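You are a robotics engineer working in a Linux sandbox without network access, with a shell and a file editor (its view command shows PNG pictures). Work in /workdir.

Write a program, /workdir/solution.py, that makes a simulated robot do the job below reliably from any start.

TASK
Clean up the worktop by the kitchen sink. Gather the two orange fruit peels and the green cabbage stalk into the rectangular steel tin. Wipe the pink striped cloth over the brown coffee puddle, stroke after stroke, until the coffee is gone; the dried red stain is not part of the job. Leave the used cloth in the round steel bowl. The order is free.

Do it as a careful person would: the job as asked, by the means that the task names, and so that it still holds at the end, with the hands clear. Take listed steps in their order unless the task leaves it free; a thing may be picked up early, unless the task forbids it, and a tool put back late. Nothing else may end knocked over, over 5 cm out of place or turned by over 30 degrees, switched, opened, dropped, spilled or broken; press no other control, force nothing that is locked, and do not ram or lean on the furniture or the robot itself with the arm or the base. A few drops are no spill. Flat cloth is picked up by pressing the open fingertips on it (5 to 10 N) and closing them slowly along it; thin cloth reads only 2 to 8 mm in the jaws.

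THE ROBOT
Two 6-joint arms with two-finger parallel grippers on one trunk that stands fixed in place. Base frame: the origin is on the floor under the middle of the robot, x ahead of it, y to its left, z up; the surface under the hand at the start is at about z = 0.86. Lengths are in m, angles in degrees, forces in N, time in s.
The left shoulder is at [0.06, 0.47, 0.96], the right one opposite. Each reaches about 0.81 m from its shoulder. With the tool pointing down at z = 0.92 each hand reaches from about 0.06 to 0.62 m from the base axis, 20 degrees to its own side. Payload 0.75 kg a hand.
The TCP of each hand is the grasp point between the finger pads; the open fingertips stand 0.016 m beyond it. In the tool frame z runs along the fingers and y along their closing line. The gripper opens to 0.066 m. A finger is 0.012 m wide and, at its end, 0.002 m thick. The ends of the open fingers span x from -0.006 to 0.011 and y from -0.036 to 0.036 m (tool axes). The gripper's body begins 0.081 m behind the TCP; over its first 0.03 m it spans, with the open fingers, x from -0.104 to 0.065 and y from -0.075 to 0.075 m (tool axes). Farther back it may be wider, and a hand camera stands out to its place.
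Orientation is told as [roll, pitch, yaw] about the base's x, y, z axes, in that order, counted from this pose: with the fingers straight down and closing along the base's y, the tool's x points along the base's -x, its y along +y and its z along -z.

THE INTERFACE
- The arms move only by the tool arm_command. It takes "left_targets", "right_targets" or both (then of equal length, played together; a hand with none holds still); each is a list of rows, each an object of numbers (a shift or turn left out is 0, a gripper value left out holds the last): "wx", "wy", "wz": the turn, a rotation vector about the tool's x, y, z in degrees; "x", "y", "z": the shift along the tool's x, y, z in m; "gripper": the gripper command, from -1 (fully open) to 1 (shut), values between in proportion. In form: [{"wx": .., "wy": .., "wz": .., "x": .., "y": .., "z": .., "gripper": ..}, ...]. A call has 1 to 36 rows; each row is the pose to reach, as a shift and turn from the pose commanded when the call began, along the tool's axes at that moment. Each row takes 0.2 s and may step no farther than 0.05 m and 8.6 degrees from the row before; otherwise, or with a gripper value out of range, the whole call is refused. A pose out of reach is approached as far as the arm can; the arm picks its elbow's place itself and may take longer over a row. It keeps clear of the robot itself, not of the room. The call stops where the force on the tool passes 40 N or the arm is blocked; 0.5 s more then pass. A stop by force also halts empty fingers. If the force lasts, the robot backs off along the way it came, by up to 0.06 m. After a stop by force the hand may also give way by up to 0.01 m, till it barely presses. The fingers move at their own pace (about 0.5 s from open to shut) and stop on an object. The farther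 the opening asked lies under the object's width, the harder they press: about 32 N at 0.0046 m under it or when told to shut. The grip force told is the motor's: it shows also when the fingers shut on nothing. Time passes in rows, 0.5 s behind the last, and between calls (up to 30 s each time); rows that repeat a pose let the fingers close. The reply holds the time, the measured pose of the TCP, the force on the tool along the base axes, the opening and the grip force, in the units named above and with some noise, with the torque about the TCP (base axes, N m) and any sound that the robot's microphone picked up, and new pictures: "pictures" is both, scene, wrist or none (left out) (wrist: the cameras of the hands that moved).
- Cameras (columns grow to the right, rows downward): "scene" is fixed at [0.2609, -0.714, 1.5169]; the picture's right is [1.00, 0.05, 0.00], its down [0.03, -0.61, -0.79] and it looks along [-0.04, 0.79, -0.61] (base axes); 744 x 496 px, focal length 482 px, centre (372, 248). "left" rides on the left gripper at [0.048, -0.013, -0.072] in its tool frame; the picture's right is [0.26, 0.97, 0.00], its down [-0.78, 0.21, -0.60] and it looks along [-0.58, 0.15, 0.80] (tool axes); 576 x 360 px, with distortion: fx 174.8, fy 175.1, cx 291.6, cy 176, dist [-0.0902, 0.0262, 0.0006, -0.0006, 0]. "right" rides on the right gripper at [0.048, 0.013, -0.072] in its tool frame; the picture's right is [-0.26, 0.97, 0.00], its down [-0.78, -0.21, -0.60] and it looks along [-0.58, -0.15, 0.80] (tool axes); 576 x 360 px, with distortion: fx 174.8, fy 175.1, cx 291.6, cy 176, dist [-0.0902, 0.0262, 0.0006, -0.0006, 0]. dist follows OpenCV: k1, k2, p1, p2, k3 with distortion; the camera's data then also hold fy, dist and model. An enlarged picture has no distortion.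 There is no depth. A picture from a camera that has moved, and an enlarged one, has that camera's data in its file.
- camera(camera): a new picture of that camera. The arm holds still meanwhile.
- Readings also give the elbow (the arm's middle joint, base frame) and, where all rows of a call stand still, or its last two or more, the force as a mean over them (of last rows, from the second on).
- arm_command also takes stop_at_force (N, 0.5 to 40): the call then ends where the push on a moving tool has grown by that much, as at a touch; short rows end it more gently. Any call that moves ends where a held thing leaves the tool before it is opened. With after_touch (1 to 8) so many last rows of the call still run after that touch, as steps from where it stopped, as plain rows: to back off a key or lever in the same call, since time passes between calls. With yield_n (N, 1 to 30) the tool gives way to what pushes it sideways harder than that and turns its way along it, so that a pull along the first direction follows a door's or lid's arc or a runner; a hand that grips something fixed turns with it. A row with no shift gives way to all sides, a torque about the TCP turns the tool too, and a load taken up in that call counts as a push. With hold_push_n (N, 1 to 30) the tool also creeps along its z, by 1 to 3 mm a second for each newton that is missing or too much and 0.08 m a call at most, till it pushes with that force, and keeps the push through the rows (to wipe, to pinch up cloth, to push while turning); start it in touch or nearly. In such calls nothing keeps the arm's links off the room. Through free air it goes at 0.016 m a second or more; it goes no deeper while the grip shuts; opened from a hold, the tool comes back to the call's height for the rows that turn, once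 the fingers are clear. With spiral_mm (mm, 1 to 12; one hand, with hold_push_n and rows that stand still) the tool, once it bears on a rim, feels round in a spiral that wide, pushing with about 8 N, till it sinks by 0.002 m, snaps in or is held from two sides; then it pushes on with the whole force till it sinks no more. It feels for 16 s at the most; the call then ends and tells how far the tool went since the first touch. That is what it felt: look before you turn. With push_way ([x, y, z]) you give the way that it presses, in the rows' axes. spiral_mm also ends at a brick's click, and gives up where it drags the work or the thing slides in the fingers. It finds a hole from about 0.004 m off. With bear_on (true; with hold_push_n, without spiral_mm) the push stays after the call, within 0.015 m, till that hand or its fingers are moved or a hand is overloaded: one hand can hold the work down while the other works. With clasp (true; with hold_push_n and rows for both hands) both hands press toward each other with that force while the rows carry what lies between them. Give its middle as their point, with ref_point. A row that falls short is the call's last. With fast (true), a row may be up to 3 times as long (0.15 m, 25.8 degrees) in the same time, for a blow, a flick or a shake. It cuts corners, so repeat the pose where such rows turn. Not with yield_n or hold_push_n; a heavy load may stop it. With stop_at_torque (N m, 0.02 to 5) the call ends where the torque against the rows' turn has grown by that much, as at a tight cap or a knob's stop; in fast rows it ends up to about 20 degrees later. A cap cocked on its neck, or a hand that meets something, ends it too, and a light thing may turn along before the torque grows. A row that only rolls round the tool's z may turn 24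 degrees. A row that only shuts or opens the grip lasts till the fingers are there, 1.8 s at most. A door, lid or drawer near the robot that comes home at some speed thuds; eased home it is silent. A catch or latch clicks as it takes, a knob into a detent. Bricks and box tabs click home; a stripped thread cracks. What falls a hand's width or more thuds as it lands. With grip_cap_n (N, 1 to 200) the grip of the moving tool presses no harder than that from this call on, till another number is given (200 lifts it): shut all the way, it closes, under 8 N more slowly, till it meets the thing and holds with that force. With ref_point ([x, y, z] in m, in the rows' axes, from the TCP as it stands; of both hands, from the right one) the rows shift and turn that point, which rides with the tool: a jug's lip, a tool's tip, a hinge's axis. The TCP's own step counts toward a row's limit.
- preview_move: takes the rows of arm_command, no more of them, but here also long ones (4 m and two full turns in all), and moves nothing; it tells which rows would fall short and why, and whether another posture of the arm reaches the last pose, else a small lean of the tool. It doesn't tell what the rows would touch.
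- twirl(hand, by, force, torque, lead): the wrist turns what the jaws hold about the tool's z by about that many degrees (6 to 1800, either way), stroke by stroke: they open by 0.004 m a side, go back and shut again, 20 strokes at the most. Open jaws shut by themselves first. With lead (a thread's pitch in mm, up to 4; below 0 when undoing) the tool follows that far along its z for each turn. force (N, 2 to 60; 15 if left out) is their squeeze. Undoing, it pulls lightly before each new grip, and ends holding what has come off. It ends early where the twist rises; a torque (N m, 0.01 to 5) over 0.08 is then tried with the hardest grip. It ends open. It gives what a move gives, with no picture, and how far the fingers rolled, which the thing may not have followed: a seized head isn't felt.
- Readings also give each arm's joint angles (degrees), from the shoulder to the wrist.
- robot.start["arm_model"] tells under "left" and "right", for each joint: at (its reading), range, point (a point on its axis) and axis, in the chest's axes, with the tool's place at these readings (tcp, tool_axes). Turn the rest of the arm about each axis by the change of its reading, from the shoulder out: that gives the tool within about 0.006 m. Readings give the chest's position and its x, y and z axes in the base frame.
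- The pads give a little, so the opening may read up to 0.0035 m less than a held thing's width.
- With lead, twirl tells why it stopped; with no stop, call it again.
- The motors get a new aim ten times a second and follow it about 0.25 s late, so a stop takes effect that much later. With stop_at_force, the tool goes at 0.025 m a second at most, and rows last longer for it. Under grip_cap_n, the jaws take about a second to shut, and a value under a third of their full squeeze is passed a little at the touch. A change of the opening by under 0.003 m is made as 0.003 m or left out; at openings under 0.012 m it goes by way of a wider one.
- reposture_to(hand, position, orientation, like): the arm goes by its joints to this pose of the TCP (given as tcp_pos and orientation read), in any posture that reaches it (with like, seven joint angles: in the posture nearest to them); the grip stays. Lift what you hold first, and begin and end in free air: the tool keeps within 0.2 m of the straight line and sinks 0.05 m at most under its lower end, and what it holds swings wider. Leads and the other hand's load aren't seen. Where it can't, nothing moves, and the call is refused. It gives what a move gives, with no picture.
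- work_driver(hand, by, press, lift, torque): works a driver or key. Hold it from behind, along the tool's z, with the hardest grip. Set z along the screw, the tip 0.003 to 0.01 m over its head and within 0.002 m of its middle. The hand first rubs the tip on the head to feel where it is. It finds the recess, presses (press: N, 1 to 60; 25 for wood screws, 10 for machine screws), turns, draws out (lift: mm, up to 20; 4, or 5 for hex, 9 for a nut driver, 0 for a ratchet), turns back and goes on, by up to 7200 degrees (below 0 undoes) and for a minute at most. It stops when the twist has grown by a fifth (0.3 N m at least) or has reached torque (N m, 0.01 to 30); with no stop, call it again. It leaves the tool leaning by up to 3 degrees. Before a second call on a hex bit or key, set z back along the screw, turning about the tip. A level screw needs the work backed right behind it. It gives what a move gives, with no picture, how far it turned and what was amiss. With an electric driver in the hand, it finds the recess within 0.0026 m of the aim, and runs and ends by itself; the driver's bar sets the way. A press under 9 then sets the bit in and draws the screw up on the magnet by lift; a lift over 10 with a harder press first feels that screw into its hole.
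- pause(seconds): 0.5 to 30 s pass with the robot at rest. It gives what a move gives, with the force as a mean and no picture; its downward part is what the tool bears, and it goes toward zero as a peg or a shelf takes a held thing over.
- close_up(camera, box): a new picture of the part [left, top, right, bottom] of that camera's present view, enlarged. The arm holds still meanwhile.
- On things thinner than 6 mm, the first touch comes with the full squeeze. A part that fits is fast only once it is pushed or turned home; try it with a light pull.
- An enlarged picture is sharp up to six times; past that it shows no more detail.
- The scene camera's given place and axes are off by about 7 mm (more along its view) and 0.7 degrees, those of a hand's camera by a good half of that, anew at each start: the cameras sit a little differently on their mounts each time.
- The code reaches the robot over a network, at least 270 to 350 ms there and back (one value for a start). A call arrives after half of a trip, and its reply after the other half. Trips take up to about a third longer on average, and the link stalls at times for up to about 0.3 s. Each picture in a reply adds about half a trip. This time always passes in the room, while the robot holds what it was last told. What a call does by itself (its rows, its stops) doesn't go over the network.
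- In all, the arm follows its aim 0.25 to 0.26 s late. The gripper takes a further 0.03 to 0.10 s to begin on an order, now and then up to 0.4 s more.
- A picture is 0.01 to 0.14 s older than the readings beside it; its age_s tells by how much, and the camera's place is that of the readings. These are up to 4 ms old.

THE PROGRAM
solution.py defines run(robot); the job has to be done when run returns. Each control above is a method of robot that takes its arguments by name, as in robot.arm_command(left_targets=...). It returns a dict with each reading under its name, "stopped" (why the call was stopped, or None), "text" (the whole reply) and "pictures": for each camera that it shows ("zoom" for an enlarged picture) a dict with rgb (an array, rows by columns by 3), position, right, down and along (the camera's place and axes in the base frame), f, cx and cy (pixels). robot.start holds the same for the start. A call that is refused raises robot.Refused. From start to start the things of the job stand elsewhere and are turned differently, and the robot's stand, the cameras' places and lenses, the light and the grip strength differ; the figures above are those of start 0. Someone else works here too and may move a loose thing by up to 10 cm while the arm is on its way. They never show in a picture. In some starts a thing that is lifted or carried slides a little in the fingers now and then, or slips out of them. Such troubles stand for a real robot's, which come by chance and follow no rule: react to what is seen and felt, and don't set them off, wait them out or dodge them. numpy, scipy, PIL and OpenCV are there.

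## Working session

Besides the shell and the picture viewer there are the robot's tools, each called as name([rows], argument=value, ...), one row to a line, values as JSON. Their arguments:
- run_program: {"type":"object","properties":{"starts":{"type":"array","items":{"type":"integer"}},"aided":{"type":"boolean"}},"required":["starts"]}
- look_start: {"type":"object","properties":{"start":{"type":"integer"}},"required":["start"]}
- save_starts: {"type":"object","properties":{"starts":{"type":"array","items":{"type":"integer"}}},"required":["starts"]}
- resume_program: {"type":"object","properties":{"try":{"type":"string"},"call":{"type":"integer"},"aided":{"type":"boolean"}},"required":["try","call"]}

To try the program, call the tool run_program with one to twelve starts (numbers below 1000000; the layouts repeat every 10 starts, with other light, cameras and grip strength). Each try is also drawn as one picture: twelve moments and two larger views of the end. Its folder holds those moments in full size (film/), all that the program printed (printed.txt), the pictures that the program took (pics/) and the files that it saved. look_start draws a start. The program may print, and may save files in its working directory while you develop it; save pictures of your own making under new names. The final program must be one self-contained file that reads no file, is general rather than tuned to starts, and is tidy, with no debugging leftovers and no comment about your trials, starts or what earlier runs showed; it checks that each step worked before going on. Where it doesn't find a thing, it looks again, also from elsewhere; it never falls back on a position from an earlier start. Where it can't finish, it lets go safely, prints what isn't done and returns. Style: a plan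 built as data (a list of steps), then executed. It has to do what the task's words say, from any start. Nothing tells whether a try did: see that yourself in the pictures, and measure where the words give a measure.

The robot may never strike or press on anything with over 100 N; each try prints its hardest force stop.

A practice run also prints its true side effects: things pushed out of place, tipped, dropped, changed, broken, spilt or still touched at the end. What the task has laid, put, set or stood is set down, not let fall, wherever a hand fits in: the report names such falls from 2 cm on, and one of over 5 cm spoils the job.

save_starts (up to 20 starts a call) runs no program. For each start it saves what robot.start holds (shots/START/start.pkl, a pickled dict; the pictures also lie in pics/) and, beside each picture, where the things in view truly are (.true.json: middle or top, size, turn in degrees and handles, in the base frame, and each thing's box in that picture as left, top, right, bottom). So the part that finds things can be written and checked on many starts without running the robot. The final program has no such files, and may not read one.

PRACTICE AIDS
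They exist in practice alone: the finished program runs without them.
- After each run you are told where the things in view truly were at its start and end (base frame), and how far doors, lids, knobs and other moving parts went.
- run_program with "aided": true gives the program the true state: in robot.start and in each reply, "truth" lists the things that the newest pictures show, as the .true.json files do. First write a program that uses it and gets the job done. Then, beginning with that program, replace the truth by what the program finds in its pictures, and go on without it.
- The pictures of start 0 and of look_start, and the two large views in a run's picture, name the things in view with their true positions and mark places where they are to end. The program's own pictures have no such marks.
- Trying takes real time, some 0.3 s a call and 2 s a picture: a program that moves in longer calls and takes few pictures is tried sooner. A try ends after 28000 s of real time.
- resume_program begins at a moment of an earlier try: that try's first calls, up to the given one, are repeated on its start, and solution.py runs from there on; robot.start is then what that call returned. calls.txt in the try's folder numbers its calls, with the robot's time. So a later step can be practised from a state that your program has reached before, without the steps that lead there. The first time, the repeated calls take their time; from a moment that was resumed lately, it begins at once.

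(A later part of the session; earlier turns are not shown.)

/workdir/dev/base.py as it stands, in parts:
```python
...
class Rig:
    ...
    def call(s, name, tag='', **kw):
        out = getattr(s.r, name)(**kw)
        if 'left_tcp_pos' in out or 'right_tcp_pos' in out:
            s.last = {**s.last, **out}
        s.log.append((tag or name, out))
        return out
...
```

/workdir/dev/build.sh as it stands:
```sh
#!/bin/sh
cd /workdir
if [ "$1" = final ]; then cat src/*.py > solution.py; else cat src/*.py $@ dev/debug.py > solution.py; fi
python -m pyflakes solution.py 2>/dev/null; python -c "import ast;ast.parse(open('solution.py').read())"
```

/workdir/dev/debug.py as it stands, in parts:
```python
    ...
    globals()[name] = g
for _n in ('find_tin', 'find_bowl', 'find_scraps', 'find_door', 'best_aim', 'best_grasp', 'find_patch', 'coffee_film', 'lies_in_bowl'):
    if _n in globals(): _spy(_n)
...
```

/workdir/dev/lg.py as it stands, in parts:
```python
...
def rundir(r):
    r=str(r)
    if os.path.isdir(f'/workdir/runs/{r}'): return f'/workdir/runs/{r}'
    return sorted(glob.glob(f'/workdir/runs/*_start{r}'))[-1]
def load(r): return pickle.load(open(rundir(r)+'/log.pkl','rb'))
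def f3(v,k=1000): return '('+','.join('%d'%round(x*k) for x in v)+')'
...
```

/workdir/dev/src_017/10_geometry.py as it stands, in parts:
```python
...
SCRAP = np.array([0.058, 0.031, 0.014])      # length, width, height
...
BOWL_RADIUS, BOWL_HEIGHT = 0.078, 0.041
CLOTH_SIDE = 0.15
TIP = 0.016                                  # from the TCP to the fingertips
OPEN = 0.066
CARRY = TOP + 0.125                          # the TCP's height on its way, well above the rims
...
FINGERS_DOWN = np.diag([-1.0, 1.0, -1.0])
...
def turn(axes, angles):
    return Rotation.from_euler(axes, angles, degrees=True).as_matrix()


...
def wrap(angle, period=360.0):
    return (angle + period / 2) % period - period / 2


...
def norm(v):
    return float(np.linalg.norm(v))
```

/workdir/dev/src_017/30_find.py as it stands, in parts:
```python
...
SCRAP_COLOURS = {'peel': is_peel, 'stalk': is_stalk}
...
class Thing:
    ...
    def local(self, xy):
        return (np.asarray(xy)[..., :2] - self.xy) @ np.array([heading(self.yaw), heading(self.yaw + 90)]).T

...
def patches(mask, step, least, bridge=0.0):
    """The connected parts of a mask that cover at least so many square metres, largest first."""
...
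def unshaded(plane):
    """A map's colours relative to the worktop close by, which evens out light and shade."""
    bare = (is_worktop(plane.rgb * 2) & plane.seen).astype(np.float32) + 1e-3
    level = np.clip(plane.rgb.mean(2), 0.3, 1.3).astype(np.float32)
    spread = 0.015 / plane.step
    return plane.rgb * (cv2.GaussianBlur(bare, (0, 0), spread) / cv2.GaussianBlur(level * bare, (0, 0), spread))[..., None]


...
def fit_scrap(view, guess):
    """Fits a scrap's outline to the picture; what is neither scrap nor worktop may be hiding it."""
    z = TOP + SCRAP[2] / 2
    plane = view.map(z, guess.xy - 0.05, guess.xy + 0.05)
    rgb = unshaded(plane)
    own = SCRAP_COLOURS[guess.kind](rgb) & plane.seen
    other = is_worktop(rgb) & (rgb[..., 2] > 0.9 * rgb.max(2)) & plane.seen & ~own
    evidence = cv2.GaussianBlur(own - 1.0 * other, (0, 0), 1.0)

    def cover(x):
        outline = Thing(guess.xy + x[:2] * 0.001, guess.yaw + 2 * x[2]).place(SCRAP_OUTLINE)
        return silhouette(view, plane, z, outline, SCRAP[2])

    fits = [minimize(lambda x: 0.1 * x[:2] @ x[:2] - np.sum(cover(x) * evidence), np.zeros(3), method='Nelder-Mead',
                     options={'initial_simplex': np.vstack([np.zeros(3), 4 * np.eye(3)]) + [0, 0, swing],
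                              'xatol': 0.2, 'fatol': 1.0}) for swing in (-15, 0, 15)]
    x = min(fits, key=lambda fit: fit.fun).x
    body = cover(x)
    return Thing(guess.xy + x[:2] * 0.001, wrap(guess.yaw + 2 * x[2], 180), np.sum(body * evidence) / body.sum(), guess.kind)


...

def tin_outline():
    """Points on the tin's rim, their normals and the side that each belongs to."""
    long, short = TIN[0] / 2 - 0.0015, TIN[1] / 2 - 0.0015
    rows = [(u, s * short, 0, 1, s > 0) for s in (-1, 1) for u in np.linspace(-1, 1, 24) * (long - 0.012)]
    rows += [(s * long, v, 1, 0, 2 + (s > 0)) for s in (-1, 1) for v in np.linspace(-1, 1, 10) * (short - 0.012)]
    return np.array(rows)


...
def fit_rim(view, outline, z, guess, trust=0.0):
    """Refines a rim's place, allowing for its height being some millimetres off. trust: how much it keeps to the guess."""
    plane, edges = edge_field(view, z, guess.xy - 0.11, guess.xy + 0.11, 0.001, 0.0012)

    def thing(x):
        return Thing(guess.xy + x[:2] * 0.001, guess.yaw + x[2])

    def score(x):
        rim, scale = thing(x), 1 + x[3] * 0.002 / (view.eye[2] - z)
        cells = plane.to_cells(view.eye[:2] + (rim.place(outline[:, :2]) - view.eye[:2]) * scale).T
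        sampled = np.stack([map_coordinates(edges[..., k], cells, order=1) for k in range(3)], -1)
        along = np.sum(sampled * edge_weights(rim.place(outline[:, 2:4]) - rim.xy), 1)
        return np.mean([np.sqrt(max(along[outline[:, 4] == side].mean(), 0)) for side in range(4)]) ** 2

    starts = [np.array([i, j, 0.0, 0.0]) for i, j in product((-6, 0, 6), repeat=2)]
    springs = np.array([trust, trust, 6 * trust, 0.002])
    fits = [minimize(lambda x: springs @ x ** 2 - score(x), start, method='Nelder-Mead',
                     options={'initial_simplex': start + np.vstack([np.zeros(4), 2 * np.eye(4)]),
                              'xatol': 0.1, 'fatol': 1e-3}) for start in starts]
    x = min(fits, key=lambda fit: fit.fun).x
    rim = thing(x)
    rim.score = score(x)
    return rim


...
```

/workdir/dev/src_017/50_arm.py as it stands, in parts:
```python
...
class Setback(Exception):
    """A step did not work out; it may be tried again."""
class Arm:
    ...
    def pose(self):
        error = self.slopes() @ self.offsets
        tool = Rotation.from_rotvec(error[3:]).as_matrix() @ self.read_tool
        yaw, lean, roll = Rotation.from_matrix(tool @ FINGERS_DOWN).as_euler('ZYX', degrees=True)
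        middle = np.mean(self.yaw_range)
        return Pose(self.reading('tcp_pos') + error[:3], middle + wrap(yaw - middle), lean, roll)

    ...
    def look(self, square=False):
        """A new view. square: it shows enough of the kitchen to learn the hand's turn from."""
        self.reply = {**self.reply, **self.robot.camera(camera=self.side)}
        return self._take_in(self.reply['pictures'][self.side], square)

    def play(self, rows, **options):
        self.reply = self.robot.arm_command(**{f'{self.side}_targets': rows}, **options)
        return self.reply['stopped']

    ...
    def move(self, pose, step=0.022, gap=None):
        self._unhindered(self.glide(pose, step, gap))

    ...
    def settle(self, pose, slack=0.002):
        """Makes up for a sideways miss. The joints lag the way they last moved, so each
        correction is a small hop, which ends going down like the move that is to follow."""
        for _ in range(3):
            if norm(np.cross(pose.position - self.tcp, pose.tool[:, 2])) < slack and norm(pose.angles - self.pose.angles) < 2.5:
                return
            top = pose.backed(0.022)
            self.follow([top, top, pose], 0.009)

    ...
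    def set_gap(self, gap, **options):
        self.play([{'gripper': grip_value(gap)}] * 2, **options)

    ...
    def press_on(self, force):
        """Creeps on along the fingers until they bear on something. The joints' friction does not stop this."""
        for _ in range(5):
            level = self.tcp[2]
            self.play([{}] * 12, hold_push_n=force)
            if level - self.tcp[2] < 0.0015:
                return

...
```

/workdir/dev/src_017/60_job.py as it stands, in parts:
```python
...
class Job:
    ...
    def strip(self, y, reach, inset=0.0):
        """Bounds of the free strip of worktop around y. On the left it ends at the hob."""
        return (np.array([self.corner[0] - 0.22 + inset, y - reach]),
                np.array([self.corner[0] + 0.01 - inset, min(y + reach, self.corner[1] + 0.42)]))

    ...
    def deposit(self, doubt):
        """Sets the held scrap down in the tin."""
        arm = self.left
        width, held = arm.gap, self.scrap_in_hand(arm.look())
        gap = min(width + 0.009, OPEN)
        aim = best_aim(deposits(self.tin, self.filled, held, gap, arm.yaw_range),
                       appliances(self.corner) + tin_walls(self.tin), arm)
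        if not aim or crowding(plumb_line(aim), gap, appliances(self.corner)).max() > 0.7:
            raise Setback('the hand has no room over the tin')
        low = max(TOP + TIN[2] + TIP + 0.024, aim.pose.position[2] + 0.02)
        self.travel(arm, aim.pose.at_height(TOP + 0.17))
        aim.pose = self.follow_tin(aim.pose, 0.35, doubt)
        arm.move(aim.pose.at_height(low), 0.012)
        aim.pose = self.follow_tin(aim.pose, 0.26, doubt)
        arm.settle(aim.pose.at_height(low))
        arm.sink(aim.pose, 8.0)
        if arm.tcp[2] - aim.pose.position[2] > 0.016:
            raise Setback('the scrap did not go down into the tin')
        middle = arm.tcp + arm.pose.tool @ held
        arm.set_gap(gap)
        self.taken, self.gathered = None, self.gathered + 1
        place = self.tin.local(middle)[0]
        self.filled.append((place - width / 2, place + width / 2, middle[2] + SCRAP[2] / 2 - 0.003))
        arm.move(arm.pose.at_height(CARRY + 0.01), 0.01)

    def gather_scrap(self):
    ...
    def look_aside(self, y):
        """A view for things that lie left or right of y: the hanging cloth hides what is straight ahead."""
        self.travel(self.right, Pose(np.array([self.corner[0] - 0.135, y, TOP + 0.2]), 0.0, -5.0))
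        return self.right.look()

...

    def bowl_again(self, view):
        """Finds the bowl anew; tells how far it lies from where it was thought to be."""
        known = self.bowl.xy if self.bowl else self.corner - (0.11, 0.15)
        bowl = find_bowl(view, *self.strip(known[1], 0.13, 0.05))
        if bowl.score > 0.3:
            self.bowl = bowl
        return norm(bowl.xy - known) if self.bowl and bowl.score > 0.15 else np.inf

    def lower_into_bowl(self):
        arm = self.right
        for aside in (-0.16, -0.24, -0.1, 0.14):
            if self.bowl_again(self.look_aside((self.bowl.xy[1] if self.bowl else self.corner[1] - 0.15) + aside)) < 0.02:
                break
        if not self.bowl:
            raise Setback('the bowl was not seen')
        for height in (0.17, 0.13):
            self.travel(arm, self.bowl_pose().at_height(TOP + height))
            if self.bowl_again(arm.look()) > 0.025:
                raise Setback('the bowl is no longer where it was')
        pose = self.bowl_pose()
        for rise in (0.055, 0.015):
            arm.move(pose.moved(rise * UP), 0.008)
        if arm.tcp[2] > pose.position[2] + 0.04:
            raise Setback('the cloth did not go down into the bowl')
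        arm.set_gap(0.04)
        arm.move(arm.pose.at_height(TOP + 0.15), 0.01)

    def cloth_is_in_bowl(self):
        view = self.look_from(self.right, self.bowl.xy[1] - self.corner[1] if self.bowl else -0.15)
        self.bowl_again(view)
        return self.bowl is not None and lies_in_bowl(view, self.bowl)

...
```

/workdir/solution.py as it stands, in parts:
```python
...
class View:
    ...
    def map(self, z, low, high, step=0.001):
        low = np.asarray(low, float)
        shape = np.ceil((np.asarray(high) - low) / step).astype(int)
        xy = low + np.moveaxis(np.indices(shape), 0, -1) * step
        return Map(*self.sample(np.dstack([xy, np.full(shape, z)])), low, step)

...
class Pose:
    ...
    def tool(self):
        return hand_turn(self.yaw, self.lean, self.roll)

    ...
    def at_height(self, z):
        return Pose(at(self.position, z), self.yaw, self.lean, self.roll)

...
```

View /workdir/dev/z.png

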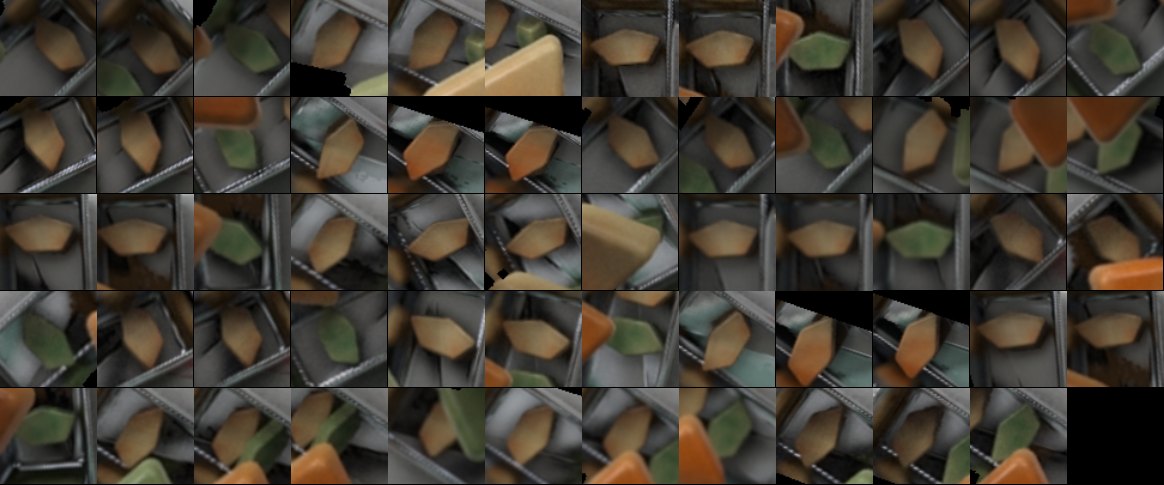

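```bash
cd /workdir && python - <<'E'
import re
def sub(f,a,b):
    s=open(f).read(); assert s.count(a)==1,(f,a,s.count(a)); open(f,'w').write(s.replace(a,b))
sub('src/10_geometry.py',"CLOTH_SIDE = 0.15\n","")
sub('src/30_find.py','''    return plane.rgb * (cv2.GaussianBlur(bare, (0, 0), spread) / cv2.GaussianBlur(level * bare, (0, 0), spread))[..., None]
''','''    light = cv2.GaussianBlur(level * bare, (0, 0), spread) / cv2.GaussianBlur(bare, (0, 0), spread)
    return plane.rgb / light[..., None]
''')
sub('src/30_find.py','''    body = cover(x)
    return Thing(guess.xy + x[:2] * 0.001, wrap(guess.yaw + 2 * x[2], 180), np.sum(body * evidence) / body.sum(), guess.kind)
''','''    score = np.average(evidence, weights=cover(x) + 1e-9)
    return Thing(guess.xy + x[:2] * 0.001, wrap(guess.yaw + 2 * x[2], 180), score, guess.kind)
''')
sub('src/30_find.py','''def tin_outline():
''','''def shows_in_tin(view, point, kind):
    """Whether a scrap of this kind shows at a point down in the shade of the tin."""
    plane = view.map(point[2], point[:2] - 0.03, point[:2] + 0.03)
    return bool(patches(SCRAP_COLOURS[kind](1.4 * cv2.blur(plane.rgb, (3, 3))) & plane.seen, plane.step, 2e-4))


def tin_outline():
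''')
sub('src/30_find.py','''    """Refines a rim's place, allowing for its height being some millimetres off. trust: how much it keeps to the guess."""
''','''    """Refines a rim's place, allowing for its height being some millimetres off.
    trust: how much it keeps to the guess."""
''')
sub('src/50_arm.py','''            if norm(np.cross(pose.position - self.tcp, pose.tool[:, 2])) < slack and norm(pose.angles - self.pose.angles) < 2.5:
''','''            aside = norm(np.cross(pose.position - self.tcp, pose.tool[:, 2]))
            if aside < slack and norm(pose.angles - self.pose.angles) < 2.5:
''')
sub('src/60_job.py','''        middle = arm.tcp + arm.pose.tool @ held
        arm.set_gap(gap)
        self.taken, self.gathered = None, self.gathered + 1
        place = self.tin.local(middle)[0]
        self.filled.append((place - width / 2, place + width / 2, middle[2] + SCRAP[2] / 2 - 0.003))
        arm.move(arm.pose.at_height(CARRY + 0.01), 0.01)
''','''        middle, kind = arm.tcp + arm.pose.tool @ held, self.taken[0].kind
        arm.set_gap(gap)
        self.taken, place = None, self.tin.local(middle)[0]
        self.filled.append((place - width / 2, place + width / 2, middle[2] + SCRAP[2] / 2 - 0.003))
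        arm.move(arm.pose.at_height(CARRY + 0.01), 0.01)
        if not shows_in_tin(arm.look(), middle, kind):
            raise Setback('the scrap does not show in the tin')
        self.gathered += 1
''')
sub('src/60_job.py','''            if self.bowl_again(self.look_aside((self.bowl.xy[1] if self.bowl else self.corner[1] - 0.15) + aside)) < 0.02:
''','''            if self.bowl_again(self.look_aside(self.bowl_guess()[1] + aside)) < 0.02:
''')
sub('src/60_job.py','''    def bowl_again(self, view):
        """Finds the bowl anew; tells how far it lies from where it was thought to be."""
        known = self.bowl.xy if self.bowl else self.corner - (0.11, 0.15)
''','''    def bowl_guess(self):
        """Where to look for the bowl: where it was last seen, else in the middle of the strip."""
        return self.bowl.xy if self.bowl else self.corner - (0.11, 0.15)

    def bowl_again(self, view):
        """Finds the bowl anew; tells how far it lies from where it was thought to be."""
        known = self.bowl_guess()
''')
sub('src/60_job.py','''self.bowl.xy[1] - self.corner[1] if self.bowl else -0.15)''','''self.bowl_guess()[1] - self.corner[1])''')
import glob
for f in sorted(glob.glob('src/*.py')):
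    s=open(f).read().strip('\n')+'\n'
    if not f.endswith('90_run.py'): s+='\n\n'
    open(f,'w').write(s)
E
sed -i "s/'lies_in_bowl'):/'lies_in_bowl', 'shows_in_tin'):/" dev/debug.py
dev/build.sh final; awk 'length>120{print FILENAME": "FNR": "length}' src/*.py; python -m pycodestyle --max-line-length=120 solution.py 2>&1 | head
```

```text
python3.13: No module named pycodestyle
```

```bash
cd /workdir && dev/build.sh
```

```text
(no output)
```

run_program(starts=[1203,40514,777778,350,91239,5621])

```text
start 1203: the program ran to its end; ended at 313 s after 137 calls; force stops 0; side effects: none; picture: runs/018_start1203/film.png
truly, at the start (base frame, m): fruit peel middle [0.326, 0.056, 0.867], turned 122.0 degrees; steel loaf tin middle [0.398, 0.211, 0.89], turned -34.0 degrees; cabbage stalk middle [0.384, 0.054, 0.867], turned -90.0 degrees; fruit peel middle [0.458, 0.062, 0.867], turned -85.0 degrees; dish cloth middle [0.403, -0.253, 0.861], its own corners [[0.329, -0.173, 0.861], [0.324, -0.322, 0.862], [0.474, -0.33, 0.861], [0.478, -0.18, 0.862]], 100% lying open; scrap bowl middle [0.421, -0.086, 0.88], turned 1.0 degrees; UV steriliser start button middle [0.524, 0.11, 1.175], slid to -0.0 (shut 0.0, open 0.002); steriliser door middle [0.516, 0.226, 1.009], turned to 0.0 degrees (shut 0.0, open 100.0); food waste dryer start button middle [0.518, -0.28, 1.03], slid to -0.0 (shut 0.0, open 0.002); dishwasher program dial middle [0.306, -0.148, 0.737], turned to 0.0 degrees (shut 0.0, open 240.0); food waste dryer lid middle [0.648, -0.22, 1.124], turned to -0.0 degrees (shut 0.0, open 95.0); food waste dryer middle [0.65, -0.22, 0.97], turned -90.0 degrees; UV steriliser middle [0.665, 0.23, 1.035], turned -90.0 degrees
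truly, at the end (base frame, m): fruit peel middle [0.375, 0.181, 0.871], turned 150.0 degrees; steel loaf tin middle [0.397, 0.212, 0.89], turned -33.0 degrees; cabbage stalk middle [0.402, 0.216, 0.871], turned -35.0 degrees; fruit peel middle [0.394, 0.213, 0.885], turned 148.0 degrees; dish cloth middle [0.407, -0.081, 0.878], its own corners [[0.422, -0.025, 0.869], [0.383, -0.106, 0.87], [0.453, -0.139, 0.867], [0.412, -0.029, 0.867]], 32% lying open; scrap bowl middle [0.421, -0.086, 0.88], turned 1.0 degrees; food waste dryer start button middle [0.518, -0.28, 1.03], slid to -0.0 (shut 0.0, open 0.002); steriliser door middle [0.516, 0.226, 1.009], turned to 0.0 degrees (shut 0.0, open 100.0); dial middle [0.48, 0.53, 0.908], turned to 0.0 degrees (shut 0.0, open 355.0); UV steriliser start button middle [0.524, 0.11, 1.175], slid to -0.0 (shut 0.0, open 0.002); kitchen timer middle [0.48, 0.53, 0.877], turned -90.0 degrees; food waste dryer lid middle [0.648, -0.22, 1.124], turned to -0.0 degrees (shut 0.0, open 95.0); gas hob front left knob middle [0.415, 0.625, 0.88], turned to 0.0 degrees (shut 0.0, open 160.0); UV steriliser middle [0.665, 0.23, 1.035], turned -90.0 degrees; food waste dryer middle [0.65, -0.22, 0.97], turned -90.0 degrees; gas hob back left knob middle [0.535, 0.625, 0.88], turned to 0.0 degrees (shut 0.0, open 160.0)
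truly, parts that move: UV steriliser start button slides from 0 (shut) to 2 (open) mm: -0 at the start, -0 to -0 on the way, -0 at the end; steriliser door turns from 0 (shut) to 100 (open) degrees: 0 at the start, 0 to 0 on the way, 0 at the end; food waste dryer start button slides from 0 (shut) to 2 (open) mm: -0 at the start, -0 to -0 on the way, -0 at the end; dishwasher program dial turns from 0 (shut) to 240 (open) degrees: 0 at the start, 0 to 0 on the way, 0 at the end; food waste dryer lid turns from 0 (shut) to 95 (open) degrees: -0 at the start, -0 to -0 on the way, -0 at the end; dishwasher start button slides from 0 (shut) to 2 (open) mm: -0 at the start, -0 to -0 on the way, -0 at the end; dial turns from 0 (shut) to 355 (open) degrees: 0 at the start, 0 to 0 on the way, 0 at the end; cutlery drawer slides from 0 (shut) to 390 (open) mm: 0 at the start, 0 to 0 on the way, 0 at the end
All done.
cpu 21 s

start 40514: the program ran to its end; ended at 314 s after 139 calls; force stops 0; side effects: none; picture: runs/018_start40514/film.png
truly, at the start (base frame, m): fruit peel middle [0.27, 0.118, 0.867], turned -103.0 degrees; steel loaf tin middle [0.351, 0.287, 0.89], turned 119.0 degrees; cabbage stalk middle [0.334, 0.104, 0.867], turned -90.0 degrees; fruit peel middle [0.42, 0.122, 0.867], turned -114.0 degrees; dish cloth middle [0.353, -0.203, 0.861], its own corners [[0.279, -0.123, 0.861], [0.274, -0.272, 0.862], [0.424, -0.28, 0.861], [0.428, -0.13, 0.862]], 100% lying open; scrap bowl middle [0.337, -0.038, 0.88], turned 179.0 degrees; UV steriliser start button middle [0.474, 0.16, 1.175], slid to -0.0 (shut 0.0, open 0.002); food waste dryer start button middle [0.468, -0.23, 1.03], slid to -0.0 (shut 0.0, open 0.002); steriliser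 door middle [0.466, 0.276, 1.009], turned to 0.0 degrees (shut 0.0, open 100.0); food waste dryer lid middle [0.598, -0.17, 1.124], turned to -0.0 degrees (shut 0.0, open 95.0); food waste dryer middle [0.6, -0.17, 0.97], turned -90.0 degrees; dishwasher program dial middle [0.256, -0.098, 0.737], turned to 0.0 degrees (shut 0.0, open 240.0); UV steriliser middle [0.615, 0.28, 1.035], turned -90.0 degrees
truly, at the end (base frame, m): fruit peel middle [0.303, 0.258, 0.871], turned -65.0 degrees; steel loaf tin middle [0.35, 0.286, 0.89], turned 118.0 degrees; cabbage stalk middle [0.379, 0.295, 0.871], turned -83.0 degrees; fruit peel middle [0.34, 0.28, 0.871], turned -67.0 degrees; dish cloth middle [0.335, -0.034, 0.877], its own corners [[0.359, 0.023, 0.87], [0.295, -0.044, 0.871], [0.344, -0.088, 0.868], [0.364, 0.008, 0.871]], 32% lying open; scrap bowl middle [0.337, -0.038, 0.88], turned 179.0 degrees; food waste dryer start button middle [0.468, -0.23, 1.03], slid to -0.0 (shut 0.0, open 0.002); steriliser door middle [0.466, 0.276, 1.009], turned to 0.0 degrees (shut 0.0, open 100.0); dial middle [0.43, 0.58, 0.908], turned to 0.0 degrees (shut 0.0, open 355.0); UV steriliser start button middle [0.474, 0.16, 1.175], slid to -0.0 (shut 0.0, open 0.002); kitchen timer middle [0.43, 0.58, 0.877], turned -90.0 degrees; food waste dryer lid middle [0.598, -0.17, 1.124], turned to -0.0 degrees (shut 0.0, open 95.0); pepper mill middle [0.55, 0.55, 0.95], turned -90.0 degrees; gas hob front left knob middle [0.365, 0.675, 0.88], turned to 0.0 degrees (shut 0.0, open 160.0); food waste dryer middle [0.6, -0.17, 0.97], turned -90.0 degrees; UV steriliser middle [0.615, 0.28, 1.035], turned -90.0 degrees
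truly, parts that move: UV steriliser start button slides from 0 (shut) to 2 (open) mm: -0 at the start, -0 to -0 on the way, -0 at the end; food waste dryer start button slides from 0 (shut) to 2 (open) mm: -0 at the start, -0 to -0 on the way, -0 at the end; steriliser door turns from 0 (shut) to 100 (open) degrees: 0 at the start, 0 to 0 on the way, 0 at the end; food waste dryer lid turns from 0 (shut) to 95 (open) degrees: -0 at the start, -0 to -0 on the way, -0 at the end; dishwasher program dial turns from 0 (shut) to 240 (open) degrees: 0 at the start, 0 to 0 on the way, 0 at the end; dial turns from 0 (shut) to 355 (open) degrees: 0 at the start, 0 to 0 on the way, 0 at the end; cutlery drawer slides from 0 (shut) to 390 (open) mm: 0 at the start, 0 to 0 on the way, 0 at the end; utensil drawer slides from 0 (shut) to 390 (open) mm: 0 at the start, 0 to 0 on the way, 0 at the end
All done.
cpu 19 s

start 777778: the program ran to its end; ended at 361 s after 153 calls; force stops 0; side effects: none; picture: runs/018_start777778/film.png
truly, at the start (base frame, m): fruit peel middle [0.229, 0.049, 0.867], turned -90.0 degrees; steel loaf tin middle [0.304, 0.197, 0.89], turned 77.0 degrees; cabbage stalk middle [0.29, 0.066, 0.867], turned 15.0 degrees; fruit peel middle [0.376, 0.033, 0.867], turned 173.0 degrees; dish cloth middle [0.303, -0.253, 0.861], its own corners [[0.229, -0.173, 0.861], [0.224, -0.322, 0.862], [0.374, -0.33, 0.861], [0.378, -0.18, 0.862]], 100% lying open; scrap bowl middle [0.29, -0.08, 0.88], turned -90.0 degrees; food waste dryer start button middle [0.418, -0.28, 1.03], slid to -0.0 (shut 0.0, open 0.002); UV steriliser start button middle [0.424, 0.11, 1.175], slid to -0.0 (shut 0.0, open 0.002); food waste dryer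 lid middle [0.548, -0.22, 1.124], turned to -0.0 degrees (shut 0.0, open 95.0); steriliser door middle [0.416, 0.226, 1.009], turned to 0.0 degrees (shut 0.0, open 100.0); food waste dryer middle [0.55, -0.22, 0.97], turned -90.0 degrees; UV steriliser middle [0.565, 0.23, 1.035], turned -90.0 degrees
truly, at the end (base frame, m): fruit peel middle [0.26, 0.208, 0.871], turned -99.0 degrees; steel loaf tin middle [0.302, 0.197, 0.89], turned 77.0 degrees; cabbage stalk middle [0.321, 0.196, 0.871], turned 72.0 degrees; fruit peel middle [0.299, 0.2, 0.88], turned -107.0 degrees; dish cloth middle [0.285, -0.077, 0.878], its own corners [[0.305, -0.02, 0.867], [0.273, -0.07, 0.867], [0.306, -0.138, 0.867], [0.299, -0.018, 0.87]], 30% lying open; scrap bowl middle [0.29, -0.08, 0.88], turned -90.0 degrees; food waste dryer start button middle [0.418, -0.28, 1.03], slid to -0.0 (shut 0.0, open 0.002); steriliser door middle [0.416, 0.226, 1.009], turned to 0.0 degrees (shut 0.0, open 100.0); UV steriliser start button middle [0.424, 0.11, 1.175], slid to -0.0 (shut 0.0, open 0.002); dial middle [0.38, 0.53, 0.908], turned to 0.0 degrees (shut 0.0, open 355.0); kitchen timer middle [0.38, 0.53, 0.877], turned -90.0 degrees; food waste dryer lid middle [0.548, -0.22, 1.124], turned to -0.0 degrees (shut 0.0, open 95.0); pepper mill middle [0.5, 0.5, 0.95], turned -90.0 degrees; gas hob front left knob middle [0.315, 0.625, 0.88], turned to 0.0 degrees (shut 0.0, open 160.0); UV steriliser middle [0.565, 0.23, 1.035], turned -90.0 degrees; food waste dryer middle [0.55, -0.22, 0.97], turned -90.0 degrees
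truly, parts that move: food waste dryer start button slides from 0 (shut) to 2 (open) mm: -0 at the start, -0 to -0 on the way, -0 at the end; UV steriliser start button slides from 0 (shut) to 2 (open) mm: -0 at the start, -0 to -0 on the way, -0 at the end; food waste dryer lid turns from 0 (shut) to 95 (open) degrees: -0 at the start, -0 to -0 on the way, -0 at the end; steriliser door turns from 0 (shut) to 100 (open) degrees: 0 at the start, 0 to 0 on the way, 0 at the end; dishwasher program dial turns from 0 (shut) to 240 (open) degrees: 0 at the start, 0 to 0 on the way, 0 at the end; dial turns from 0 (shut) to 355 (open) degrees: 0 at the start, 0 to 0 on the way, 0 at the end; cutlery drawer slides from 0 (shut) to 390 (open) mm: 0 at the start, 0 to 0 on the way, 0 at the end; gas hob back left knob turns from 0 (shut) to 160 (open) degrees: 0 at the start, 0 to 0 on the way, 0 at the end
All done.
cpu 33 s

start 350: the program ran to its end; ended at 346 s after 150 calls; force stops 0; side effects: none; picture: runs/018_start350/film.png
truly, at the start (base frame, m): fruit peel middle [0.274, 0.105, 0.867], turned -106.0 degrees; steel loaf tin middle [0.374, 0.268, 0.89], turned 46.0 degrees; cabbage stalk middle [0.334, 0.104, 0.867], turned -90.0 degrees; fruit peel middle [0.403, 0.114, 0.867], turned -63.0 degrees; dish cloth middle [0.353, -0.203, 0.861], its own corners [[0.279, -0.123, 0.861], [0.274, -0.272, 0.862], [0.424, -0.28, 0.861], [0.428, -0.13, 0.862]], 100% lying open; scrap bowl middle [0.34, -0.03, 0.88], turned -90.0 degrees; UV steriliser start button middle [0.474, 0.16, 1.175], slid to -0.0 (shut 0.0, open 0.002); food waste dryer start button middle [0.468, -0.23, 1.03], slid to -0.0 (shut 0.0, open 0.002); steriliser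 door middle [0.466, 0.276, 1.009], turned to 0.0 degrees (shut 0.0, open 100.0); food waste dryer lid middle [0.598, -0.17, 1.124], turned to -0.0 degrees (shut 0.0, open 95.0); food waste dryer middle [0.6, -0.17, 0.97], turned -90.0 degrees; dishwasher program dial middle [0.256, -0.098, 0.737], turned to 0.0 degrees (shut 0.0, open 240.0); UV steriliser middle [0.615, 0.28, 1.035], turned -90.0 degrees
truly, at the end (base frame, m): fruit peel middle [0.338, 0.306, 0.871], turned -138.0 degrees; steel loaf tin middle [0.373, 0.269, 0.89], turned 45.0 degrees; cabbage stalk middle [0.365, 0.274, 0.871], turned -139.0 degrees; fruit peel middle [0.37, 0.27, 0.885], turned -134.0 degrees; dish cloth middle [0.331, -0.022, 0.881], its own corners [[0.335, 0.028, 0.867], [0.28, -0.046, 0.867], [0.372, -0.058, 0.867], [0.309, 0.024, 0.867]], 30% lying open; scrap bowl middle [0.34, -0.03, 0.88], turned -90.0 degrees; food waste dryer start button middle [0.468, -0.23, 1.03], slid to -0.0 (shut 0.0, open 0.002); steriliser door middle [0.466, 0.276, 1.009], turned to 0.0 degrees (shut 0.0, open 100.0); dial middle [0.43, 0.58, 0.908], turned to 0.0 degrees (shut 0.0, open 355.0); UV steriliser start button middle [0.474, 0.16, 1.175], slid to -0.0 (shut 0.0, open 0.002); kitchen timer middle [0.43, 0.58, 0.877], turned -90.0 degrees; food waste dryer lid middle [0.598, -0.17, 1.124], turned to -0.0 degrees (shut 0.0, open 95.0); gas hob front left knob middle [0.365, 0.675, 0.88], turned to 0.0 degrees (shut 0.0, open 160.0); food waste dryer middle [0.6, -0.17, 0.97], turned -90.0 degrees; UV steriliser middle [0.615, 0.28, 1.035], turned -90.0 degrees; gas hob back left knob middle [0.485, 0.675, 0.88], turned to 0.0 degrees (shut 0.0, open 160.0)
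truly, parts that move: UV steriliser start button slides from 0 (shut) to 2 (open) mm: -0 at the start, -0 to -0 on the way, -0 at the end; food waste dryer start button slides from 0 (shut) to 2 (open) mm: -0 at the start, -0 to -0 on the way, -0 at the end; steriliser door turns from 0 (shut) to 100 (open) degrees: 0 at the start, 0 to 0 on the way, 0 at the end; food waste dryer lid turns from 0 (shut) to 95 (open) degrees: -0 at the start, -0 to -0 on the way, -0 at the end; dishwasher program dial turns from 0 (shut) to 240 (open) degrees: 0 at the start, 0 to 0 on the way, 0 at the end; dial turns from 0 (shut) to 355 (open) degrees: 0 at the start, 0 to 0 on the way, 0 at the end; cutlery drawer slides from 0 (shut) to 390 (open) mm: 0 at the start, 0 to 0 on the way, 0 at the end; utensil drawer slides from 0 (shut) to 390 (open) mm: 0 at the start, 0 to 0 on the way, 0 at the end
wipe the coffee up: the fingers did not catch the cloth
All done.
cpu 21 s

start 91239: the program ran to its end; ended at 335 s after 150 calls; force stops 0; side effects: none; picture: runs/018_start91239/film.png
truly, at the start (base frame, m): fruit peel middle [0.279, 0.149, 0.867], turned -90.0 degrees; steel loaf tin middle [0.375, 0.377, 0.89], turned 145.0 degrees; cabbage stalk middle [0.412, 0.243, 0.867], turned 48.0 degrees; fruit peel middle [0.302, 0.243, 0.867], turned 143.0 degrees; dish cloth middle [0.353, -0.153, 0.861], its own corners [[0.279, -0.073, 0.861], [0.274, -0.222, 0.862], [0.424, -0.23, 0.861], [0.428, -0.08, 0.862]], 100% lying open; scrap bowl middle [0.34, 0.02, 0.88], turned -90.0 degrees; UV steriliser start button middle [0.474, 0.21, 1.175], slid to -0.0 (shut 0.0, open 0.002); steriliser door middle [0.466, 0.326, 1.009], turned to 0.0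 degrees (shut 0.0, open 100.0); food waste dryer start button middle [0.468, -0.18, 1.03], slid to -0.0 (shut 0.0, open 0.002); food waste dryer lid middle [0.598, -0.12, 1.124], turned to -0.0 degrees (shut 0.0, open 95.0); food waste dryer middle [0.6, -0.12, 0.97], turned -90.0 degrees; UV steriliser middle [0.615, 0.33, 1.035], turned -90.0 degrees; dishwasher program dial middle [0.256, -0.048, 0.737], turned to 0.0 degrees (shut 0.0, open 240.0)
truly, at the end (base frame, m): fruit peel middle [0.366, 0.358, 0.871], turned -35.0 degrees; steel loaf tin middle [0.375, 0.377, 0.89], turned 145.0 degrees; cabbage stalk middle [0.347, 0.326, 0.879], turned -20.0 degrees; fruit peel middle [0.368, 0.359, 0.885], turned 157.0 degrees; dish cloth middle [0.337, 0.029, 0.879], its own corners [[0.341, 0.084, 0.867], [0.316, -0.004, 0.874], [0.347, -0.003, 0.868], [0.351, 0.072, 0.867]], 26% lying open; scrap bowl middle [0.34, 0.02, 0.88], turned -90.0 degrees; food waste dryer start button middle [0.468, -0.18, 1.03], slid to -0.0 (shut 0.0, open 0.002); steriliser door middle [0.466, 0.326, 1.009], turned to 0.0 degrees (shut 0.0, open 100.0); dial middle [0.43, 0.63, 0.908], turned to 0.0 degrees (shut 0.0, open 355.0); UV steriliser start button middle [0.474, 0.21, 1.175], slid to -0.0 (shut 0.0, open 0.002); kitchen timer middle [0.43, 0.63, 0.877], turned -90.0 degrees; food waste dryer lid middle [0.598, -0.12, 1.124], turned to -0.0 degrees (shut 0.0, open 95.0); gas hob front left knob middle [0.365, 0.725, 0.88], turned to 0.0 degrees (shut 0.0, open 160.0); food waste dryer middle [0.6, -0.12, 0.97], turned -90.0 degrees; UV steriliser middle [0.615, 0.33, 1.035], turned -90.0 degrees; dishwasher program dial middle [0.256, -0.048, 0.737], turned to 0.0 degrees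 (shut 0.0, open 240.0)
truly, parts that move: UV steriliser start button slides from 0 (shut) to 2 (open) mm: -0 at the start, -0 to -0 on the way, -0 at the end; steriliser door turns from 0 (shut) to 100 (open) degrees: 0 at the start, 0 to 0 on the way, 0 at the end; food waste dryer start button slides from 0 (shut) to 2 (open) mm: -0 at the start, -0 to -0 on the way, -0 at the end; food waste dryer lid turns from 0 (shut) to 95 (open) degrees: -0 at the start, -0 to -0 on the way, -0 at the end; dishwasher program dial turns from 0 (shut) to 240 (open) degrees: 0 at the start, 0 to 0 on the way, 0 at the end; cutlery drawer slides from 0 (shut) to 390 (open) mm: 0 at the start, 0 to 0 on the way, 0 at the end; utensil drawer slides from 0 (shut) to 390 (open) mm: 0 at the start, 0 to 0 on the way, 0 at the end; dial turns from 0 (shut) to 355 (open) degrees: 0 at the start, 0 to 0 on the way, 0 at the end
wipe the coffee up: the fingers did not catch the cloth
All done.
cpu 23 s

start 5621: the program ran to its end; ended at 289 s after 126 calls; force stops 0; side effects: none; picture: runs/018_start5621/film.png
truly, at the start (base frame, m): fruit peel middle [0.329, 0.049, 0.867], turned -90.0 degrees; steel loaf tin middle [0.394, 0.256, 0.89], turned -25.0 degrees; cabbage stalk middle [0.391, 0.057, 0.867], turned 88.0 degrees; fruit peel middle [0.439, 0.049, 0.867], turned -90.0 degrees; dish cloth middle [0.403, -0.253, 0.861], its own corners [[0.329, -0.173, 0.861], [0.324, -0.322, 0.862], [0.474, -0.33, 0.861], [0.478, -0.18, 0.862]], 100% lying open; scrap bowl middle [0.39, -0.08, 0.88], turned -90.0 degrees; UV steriliser start button middle [0.524, 0.11, 1.175], slid to -0.0 (shut 0.0, open 0.002); food waste dryer start button middle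 [0.518, -0.28, 1.03], slid to -0.0 (shut 0.0, open 0.002); steriliser door middle [0.516, 0.226, 1.009], turned to 0.0 degrees (shut 0.0, open 100.0); food waste dryer lid middle [0.648, -0.22, 1.124], turned to -0.0 degrees (shut 0.0, open 95.0); dishwasher program dial middle [0.306, -0.148, 0.737], turned to 0.0 degrees (shut 0.0, open 240.0); food waste dryer middle [0.65, -0.22, 0.97], turned -90.0 degrees; UV steriliser middle [0.665, 0.23, 1.035], turned -90.0 degrees; dishwasher start button middle [0.315, -0.426, 0.731], slid to -0.0 (shut 0.0, open 0.002)
truly, at the end (base frame, m): fruit peel middle [0.387, 0.227, 0.871], turned -34.0 degrees; steel loaf tin middle [0.395, 0.256, 0.89], turned -25.0 degrees; cabbage stalk middle [0.404, 0.28, 0.871], turned -29.0 degrees; fruit peel middle [0.396, 0.25, 0.88], turned -23.0 degrees; dish cloth middle [0.382, -0.071, 0.878], its own corners [[0.37, -0.013, 0.895], [0.328, -0.084, 0.867], [0.399, -0.106, 0.867], [0.393, -0.018, 0.868]], 31% lying open; scrap bowl middle [0.39, -0.08, 0.88], turned -90.0 degrees; food waste dryer start button middle [0.518, -0.28, 1.03], slid to -0.0 (shut 0.0, open 0.002); steriliser door middle [0.516, 0.226, 1.009], turned to 0.0 degrees (shut 0.0, open 100.0); UV steriliser start button middle [0.524, 0.11, 1.175], slid to -0.0 (shut 0.0, open 0.002); dial middle [0.48, 0.53, 0.908], turned to 0.0 degrees (shut 0.0, open 355.0); kitchen timer middle [0.48, 0.53, 0.877], turned -90.0 degrees; food waste dryer lid middle [0.648, -0.22, 1.124], turned to -0.0 degrees (shut 0.0, open 95.0); pepper mill middle [0.6, 0.5, 0.95], turned -90.0 degrees; gas hob front left knob middle [0.415, 0.625, 0.88], turned to 0.0 degrees (shut 0.0, open 160.0); UV steriliser middle [0.665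, 0.23, 1.035], turned -90.0 degrees; food waste dryer middle [0.65, -0.22, 0.97], turned -90.0 degrees
truly, parts that move: UV steriliser start button slides from 0 (shut) to 2 (open) mm: -0 at the start, -0 to -0 on the way, -0 at the end; food waste dryer start button slides from 0 (shut) to 2 (open) mm: -0 at the start, -0 to -0 on the way, -0 at the end; steriliser door turns from 0 (shut) to 100 (open) degrees: 0 at the start, 0 to 0 on the way, 0 at the end; food waste dryer lid turns from 0 (shut) to 95 (open) degrees: -0 at the start, -0 to -0 on the way, -0 at the end; dishwasher program dial turns from 0 (shut) to 240 (open) degrees: 0 at the start, 0 to 0 on the way, 0 at the end; dishwasher start button slides from 0 (shut) to 2 (open) mm: -0 at the start, -0 to -0 on the way, -0 at the end; dial turns from 0 (shut) to 355 (open) degrees: 0 at the start, 0 to 0 on the way, 0 at the end; cutlery drawer slides from 0 (shut) to 390 (open) mm: 0 at the start, 0 to 0 on the way, 0 at the end
All done.
cpu 22 s
```

```bash
cd /workdir; ls runs/018_start350/film; for s in 350 91239; do python dev/lg.py 018_start$s 0 999 | grep -E -A1 "pinch|find_patch" | cut -c1-170 | head -30; done
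```

```text
00_0s.png
01_21s.png
02_43s.png
03_71s.png
04_89s.png
05_106s.png
06_132s.png
07_165s.png
08_197s.png
09_247s.png
10_296s.png
11_346s.png
       find_patch [('array', (896, 2), array([ 0.34703348, -0.36891695])), np.float64(0.0)]
111 PIC32 search/look_from 
       find_patch [('array', (5698, 2), array([ 0.34948789, -0.20223585])), np.float64(0.0)]
       best_aim (349,-202,878) -90,0,0 c0.0 t0.0
113 r wipe/pinch_cloth (351,-200,916) (0,1,-90) F (2,3,6) g66.0/0 
114 PIC33 wipe/pinch_cloth 
       find_patch [('array', (4870, 2), array([ 0.34398111, -0.20239578])), np.float64(0.41011984021304926)]
115 r pinch_cloth/sink (352,-200,878) (1,1,-90) F (0,0,1) g66.0/0 row 13 (right hand): force
116 r pinch_cloth/sink (352,-200,878) (1,1,-90) F (-4,-3,0) g66.0/0 row 3 (right hand): force
117 r wipe/pinch_cloth (356,-196,877) (2,2,-90) F (4,5,12) g0.0/17 
118 r attempt/withdraw (350,-202,965) (0,0,-90) F (0,0,-10) g0.0/18 
--
       find_patch [('array', (5726, 2), array([ 0.38050926, -0.20242973])), np.float64(0.0)]
       best_aim (366,-202,878) -90,0,0 c120.0 t74.4
124 r wipe/pinch_cloth (370,-200,918) (-1,2,-91) F (2,2,6) g66.0/0 
125 PIC35 wipe/pinch_cloth 
       find_patch [('array', (4689, 2), array([ 0.3694421 , -0.20196487])), np.float64(0.3755274261603375)]
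126 r pinch_cloth/sink (370,-200,877) (-1,2,-91) F (-2,-1,0) g66.0/0 row 14 (right hand): force
127 r pinch_cloth/sink (370,-200,878) (-1,2,-91) F (-8,-7,-2) g66.0/0 row 4 (right hand): force
128 r wipe/pinch_cloth (373,-196,877) (0,2,-91) F (-4,-4,10) g2.1/22 
       best_aim (345,-270,878) -90,0,0 c0.0 t0.0
       find_patch [('array', (894, 2), array([ 0.34859284, -0.3209052 ])), np.float64(0.0)]
111 PIC34 search/look_from 
       find_patch [('array', (5768, 2), array([ 0.3541862 , -0.15414936])), np.float64(0.0)]
       best_aim (354,-154,878) -90,0,0 c0.0 t0.0
113 r wipe/pinch_cloth (354,-156,916) (1,-2,-88) F (1,3,6) g66.1/0 
114 PIC35 wipe/pinch_cloth 
       find_patch [('array', (5209, 2), array([ 0.35042811, -0.14797454])), np.float64(0.36890645586297766)]
115 r pinch_cloth/sink (355,-156,877) (1,-2,-87) F (1,0,1) g65.9/0 row 12 (right hand): force
116 r pinch_cloth/sink (355,-156,877) (1,-2,-87) F (0,-1,-1) g65.9/0 row 3 (right hand): force
117 r wipe/pinch_cloth (358,-153,877) (2,-1,-87) F (2,3,14) g0.0/26 
118 r attempt/withdraw (352,-159,958) (0,-3,-87) F (0,-1,-10) g0.0/26 
--
       find_patch [('array', (5795, 2), array([ 0.38739741, -0.15205158])), np.float64(0.0)]
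       best_aim (357,-152,878) -90,0,0 c240.0 t0.0
124 r wipe/pinch_cloth (358,-153,913) (-1,-2,-88) F (2,2,6) g66.1/0 
125 PIC37 wipe/pinch_cloth 
       find_patch [('array', (4733, 2), array([ 0.37568561, -0.14536255])), np.float64(0.32984293193717273)]
126 r pinch_cloth/sink (357,-155,878) (-1,-2,-87) F (-4,-3,-1) g66.1/0 row 12 (right hand): force
127 r pinch_cloth/sink (356,-155,878) (-2,-2,-87) F (-7,-6,-2) g66.1/0 row 5 (right hand): force
128 r wipe/pinch_cloth (360,-153,877) (-1,-1,-87) F (0,0,12) g2.2/11 
       best_aim (347,-222,878) -90,0,0 c0.0 t0.0
```

```bash
cd /workdir && cat > dev/pinchstat.py <<'E'
import sys,glob,os; sys.path.insert(0,'/workdir/dev')
from lg import *
for d in sorted(glob.glob('/workdir/runs/*')):
    r=os.path.basename(d)
    if not any(r.startswith(p) for p in sys.argv[1:]): continue
    L=load(r); prev=None; off=None
    for e in L:
        if e[0]=='note':
            if e[1][0]=='view' and e[1][1]['side']=='right': vd=e[1][1]
            continue
        n,st,kw,o=e
        if n=='arm_command' and kw.get('hold_push_n')==7.0:
            def c(o):
                t=[t for t in o.get('truth',[]) if t['name']=='dish cloth']
                return np.array(t[0]['centre']) if t else np.zeros(3)
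            corr=vd['true'][1]@vd['tool'].T
            def tilt(o):
                T=corr@turn('xyz',o['right_orientation'])@FINGERS_DOWN; y=T[:,1]*np.sign(T[0,1]); return np.degrees(y[2])
            print(r,'shift',f3(c(o)-c(prev)),'gap %.1f'%(o['right_finger_gap']*1000),'far finger up by %.1f -> %.1f deg'%(tilt(prev),tilt(o)),'tcp shift',f3(np.subtract(o['right_tcp_pos'],prev['right_tcp_pos'])),'F',f3(o['right_contact_force'],1))
        prev=o
E
python dev/pinchstat.py 015 016 018
```

```text
015_start50 shift (19,3,1) gap 2.0 far finger up by 0.2 -> 1.2 deg tcp shift (3,4,0) F (-3,-1,12)
015_start51 shift (2,-1,4) gap 2.3 far finger up by -0.0 -> 0.7 deg tcp shift (3,2,0) F (-3,-1,12)
015_start55 shift (3,4,6) gap 2.6 far finger up by -0.3 -> 0.2 deg tcp shift (1,4,0) F (0,3,12)
015_start56 shift (14,1,3) gap 6.5 far finger up by 0.2 -> 0.7 deg tcp shift (3,2,0) F (-4,-4,12)
015_start57 shift (10,2,3) gap 7.4 far finger up by 0.2 -> 0.8 deg tcp shift (1,4,0) F (0,2,13)
015_start59 shift (34,3,0) gap 0.0 far finger up by 0.1 -> 1.1 deg tcp shift (4,2,-1) F (3,2,12)
015_start59 shift (11,2,1) gap 8.3 far finger up by -0.2 -> 0.5 deg tcp shift (3,4,0) F (-6,-6,10)
016_start60 shift (16,2,1) gap 2.1 far finger up by -0.1 -> 1.0 deg tcp shift (4,3,0) F (0,0,11)
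016_start61 shift (0,-1,5) gap 3.5 far finger up by -0.2 -> 0.6 deg tcp shift (3,2,0) F (2,1,12)
016_start62 shift (3,1,6) gap 2.3 far finger up by -0.4 -> 0.5 deg tcp shift (2,3,-1) F (0,1,12)
016_start63 shift (15,2,4) gap 2.2 far finger up by -0.3 -> 0.9 deg tcp shift (4,4,0) F (-2,0,11)
016_start64 shift (4,4,5) gap 2.6 far finger up by -0.4 -> 0.3 deg tcp shift (3,3,0) F (-8,-6,12)
016_start65 shift (2,2,4) gap 2.2 far finger up by 0.3 -> 1.0 deg tcp shift (1,2,0) F (-2,-1,12)
016_start66 shift (1,2,4) gap 2.4 far finger up by -0.1 -> 0.5 deg tcp shift (3,3,-1) F (-3,-1,13)
016_start67 shift (2,3,5) gap 3.0 far finger up by 0.1 -> 0.6 deg tcp shift (0,2,0) F (1,1,13)
016_start68 shift (11,1,3) gap 7.0 far finger up by 0.5 -> 1.0 deg tcp shift (2,2,0) F (-3,-2,14)
016_start69 shift (18,2,1) gap 1.8 far finger up by 0.4 -> 1.4 deg tcp shift (3,3,0) F (-1,0,12)
018_start1203 shift (0,0,0) gap 2.9 far finger up by -0.1 -> 0.7 deg tcp shift (2,2,-1) F (3,4,11)
018_start350 shift (0,0,0) gap 0.0 far finger up by 0.3 -> 1.4 deg tcp shift (4,3,-1) F (4,5,12)
018_start350 shift (0,0,0) gap 2.1 far finger up by -1.4 -> -0.6 deg tcp shift (3,3,0) F (-4,-4,10)
018_start40514 shift (0,0,0) gap 6.3 far finger up by 0.0 -> 1.0 deg tcp shift (3,3,0) F (1,1,13)
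018_start5621 shift (0,0,0) gap 2.1 far finger up by 0.0 -> 0.6 deg tcp shift (2,1,0) F (-7,-3,10)
018_start777778 shift (0,0,0) gap 7.1 far finger up by 0.4 -> 1.0 deg tcp shift (1,3,0) F (-2,-3,11)
018_start91239 shift (0,0,0) gap 0.0 far finger up by 0.0 -> 1.2 deg tcp shift (3,3,-1) F (2,3,14)
018_start91239 shift (0,0,0) gap 2.2 far finger up by -2.6 -> -1.6 deg tcp shift (3,2,-1) F (0,0,12)
```

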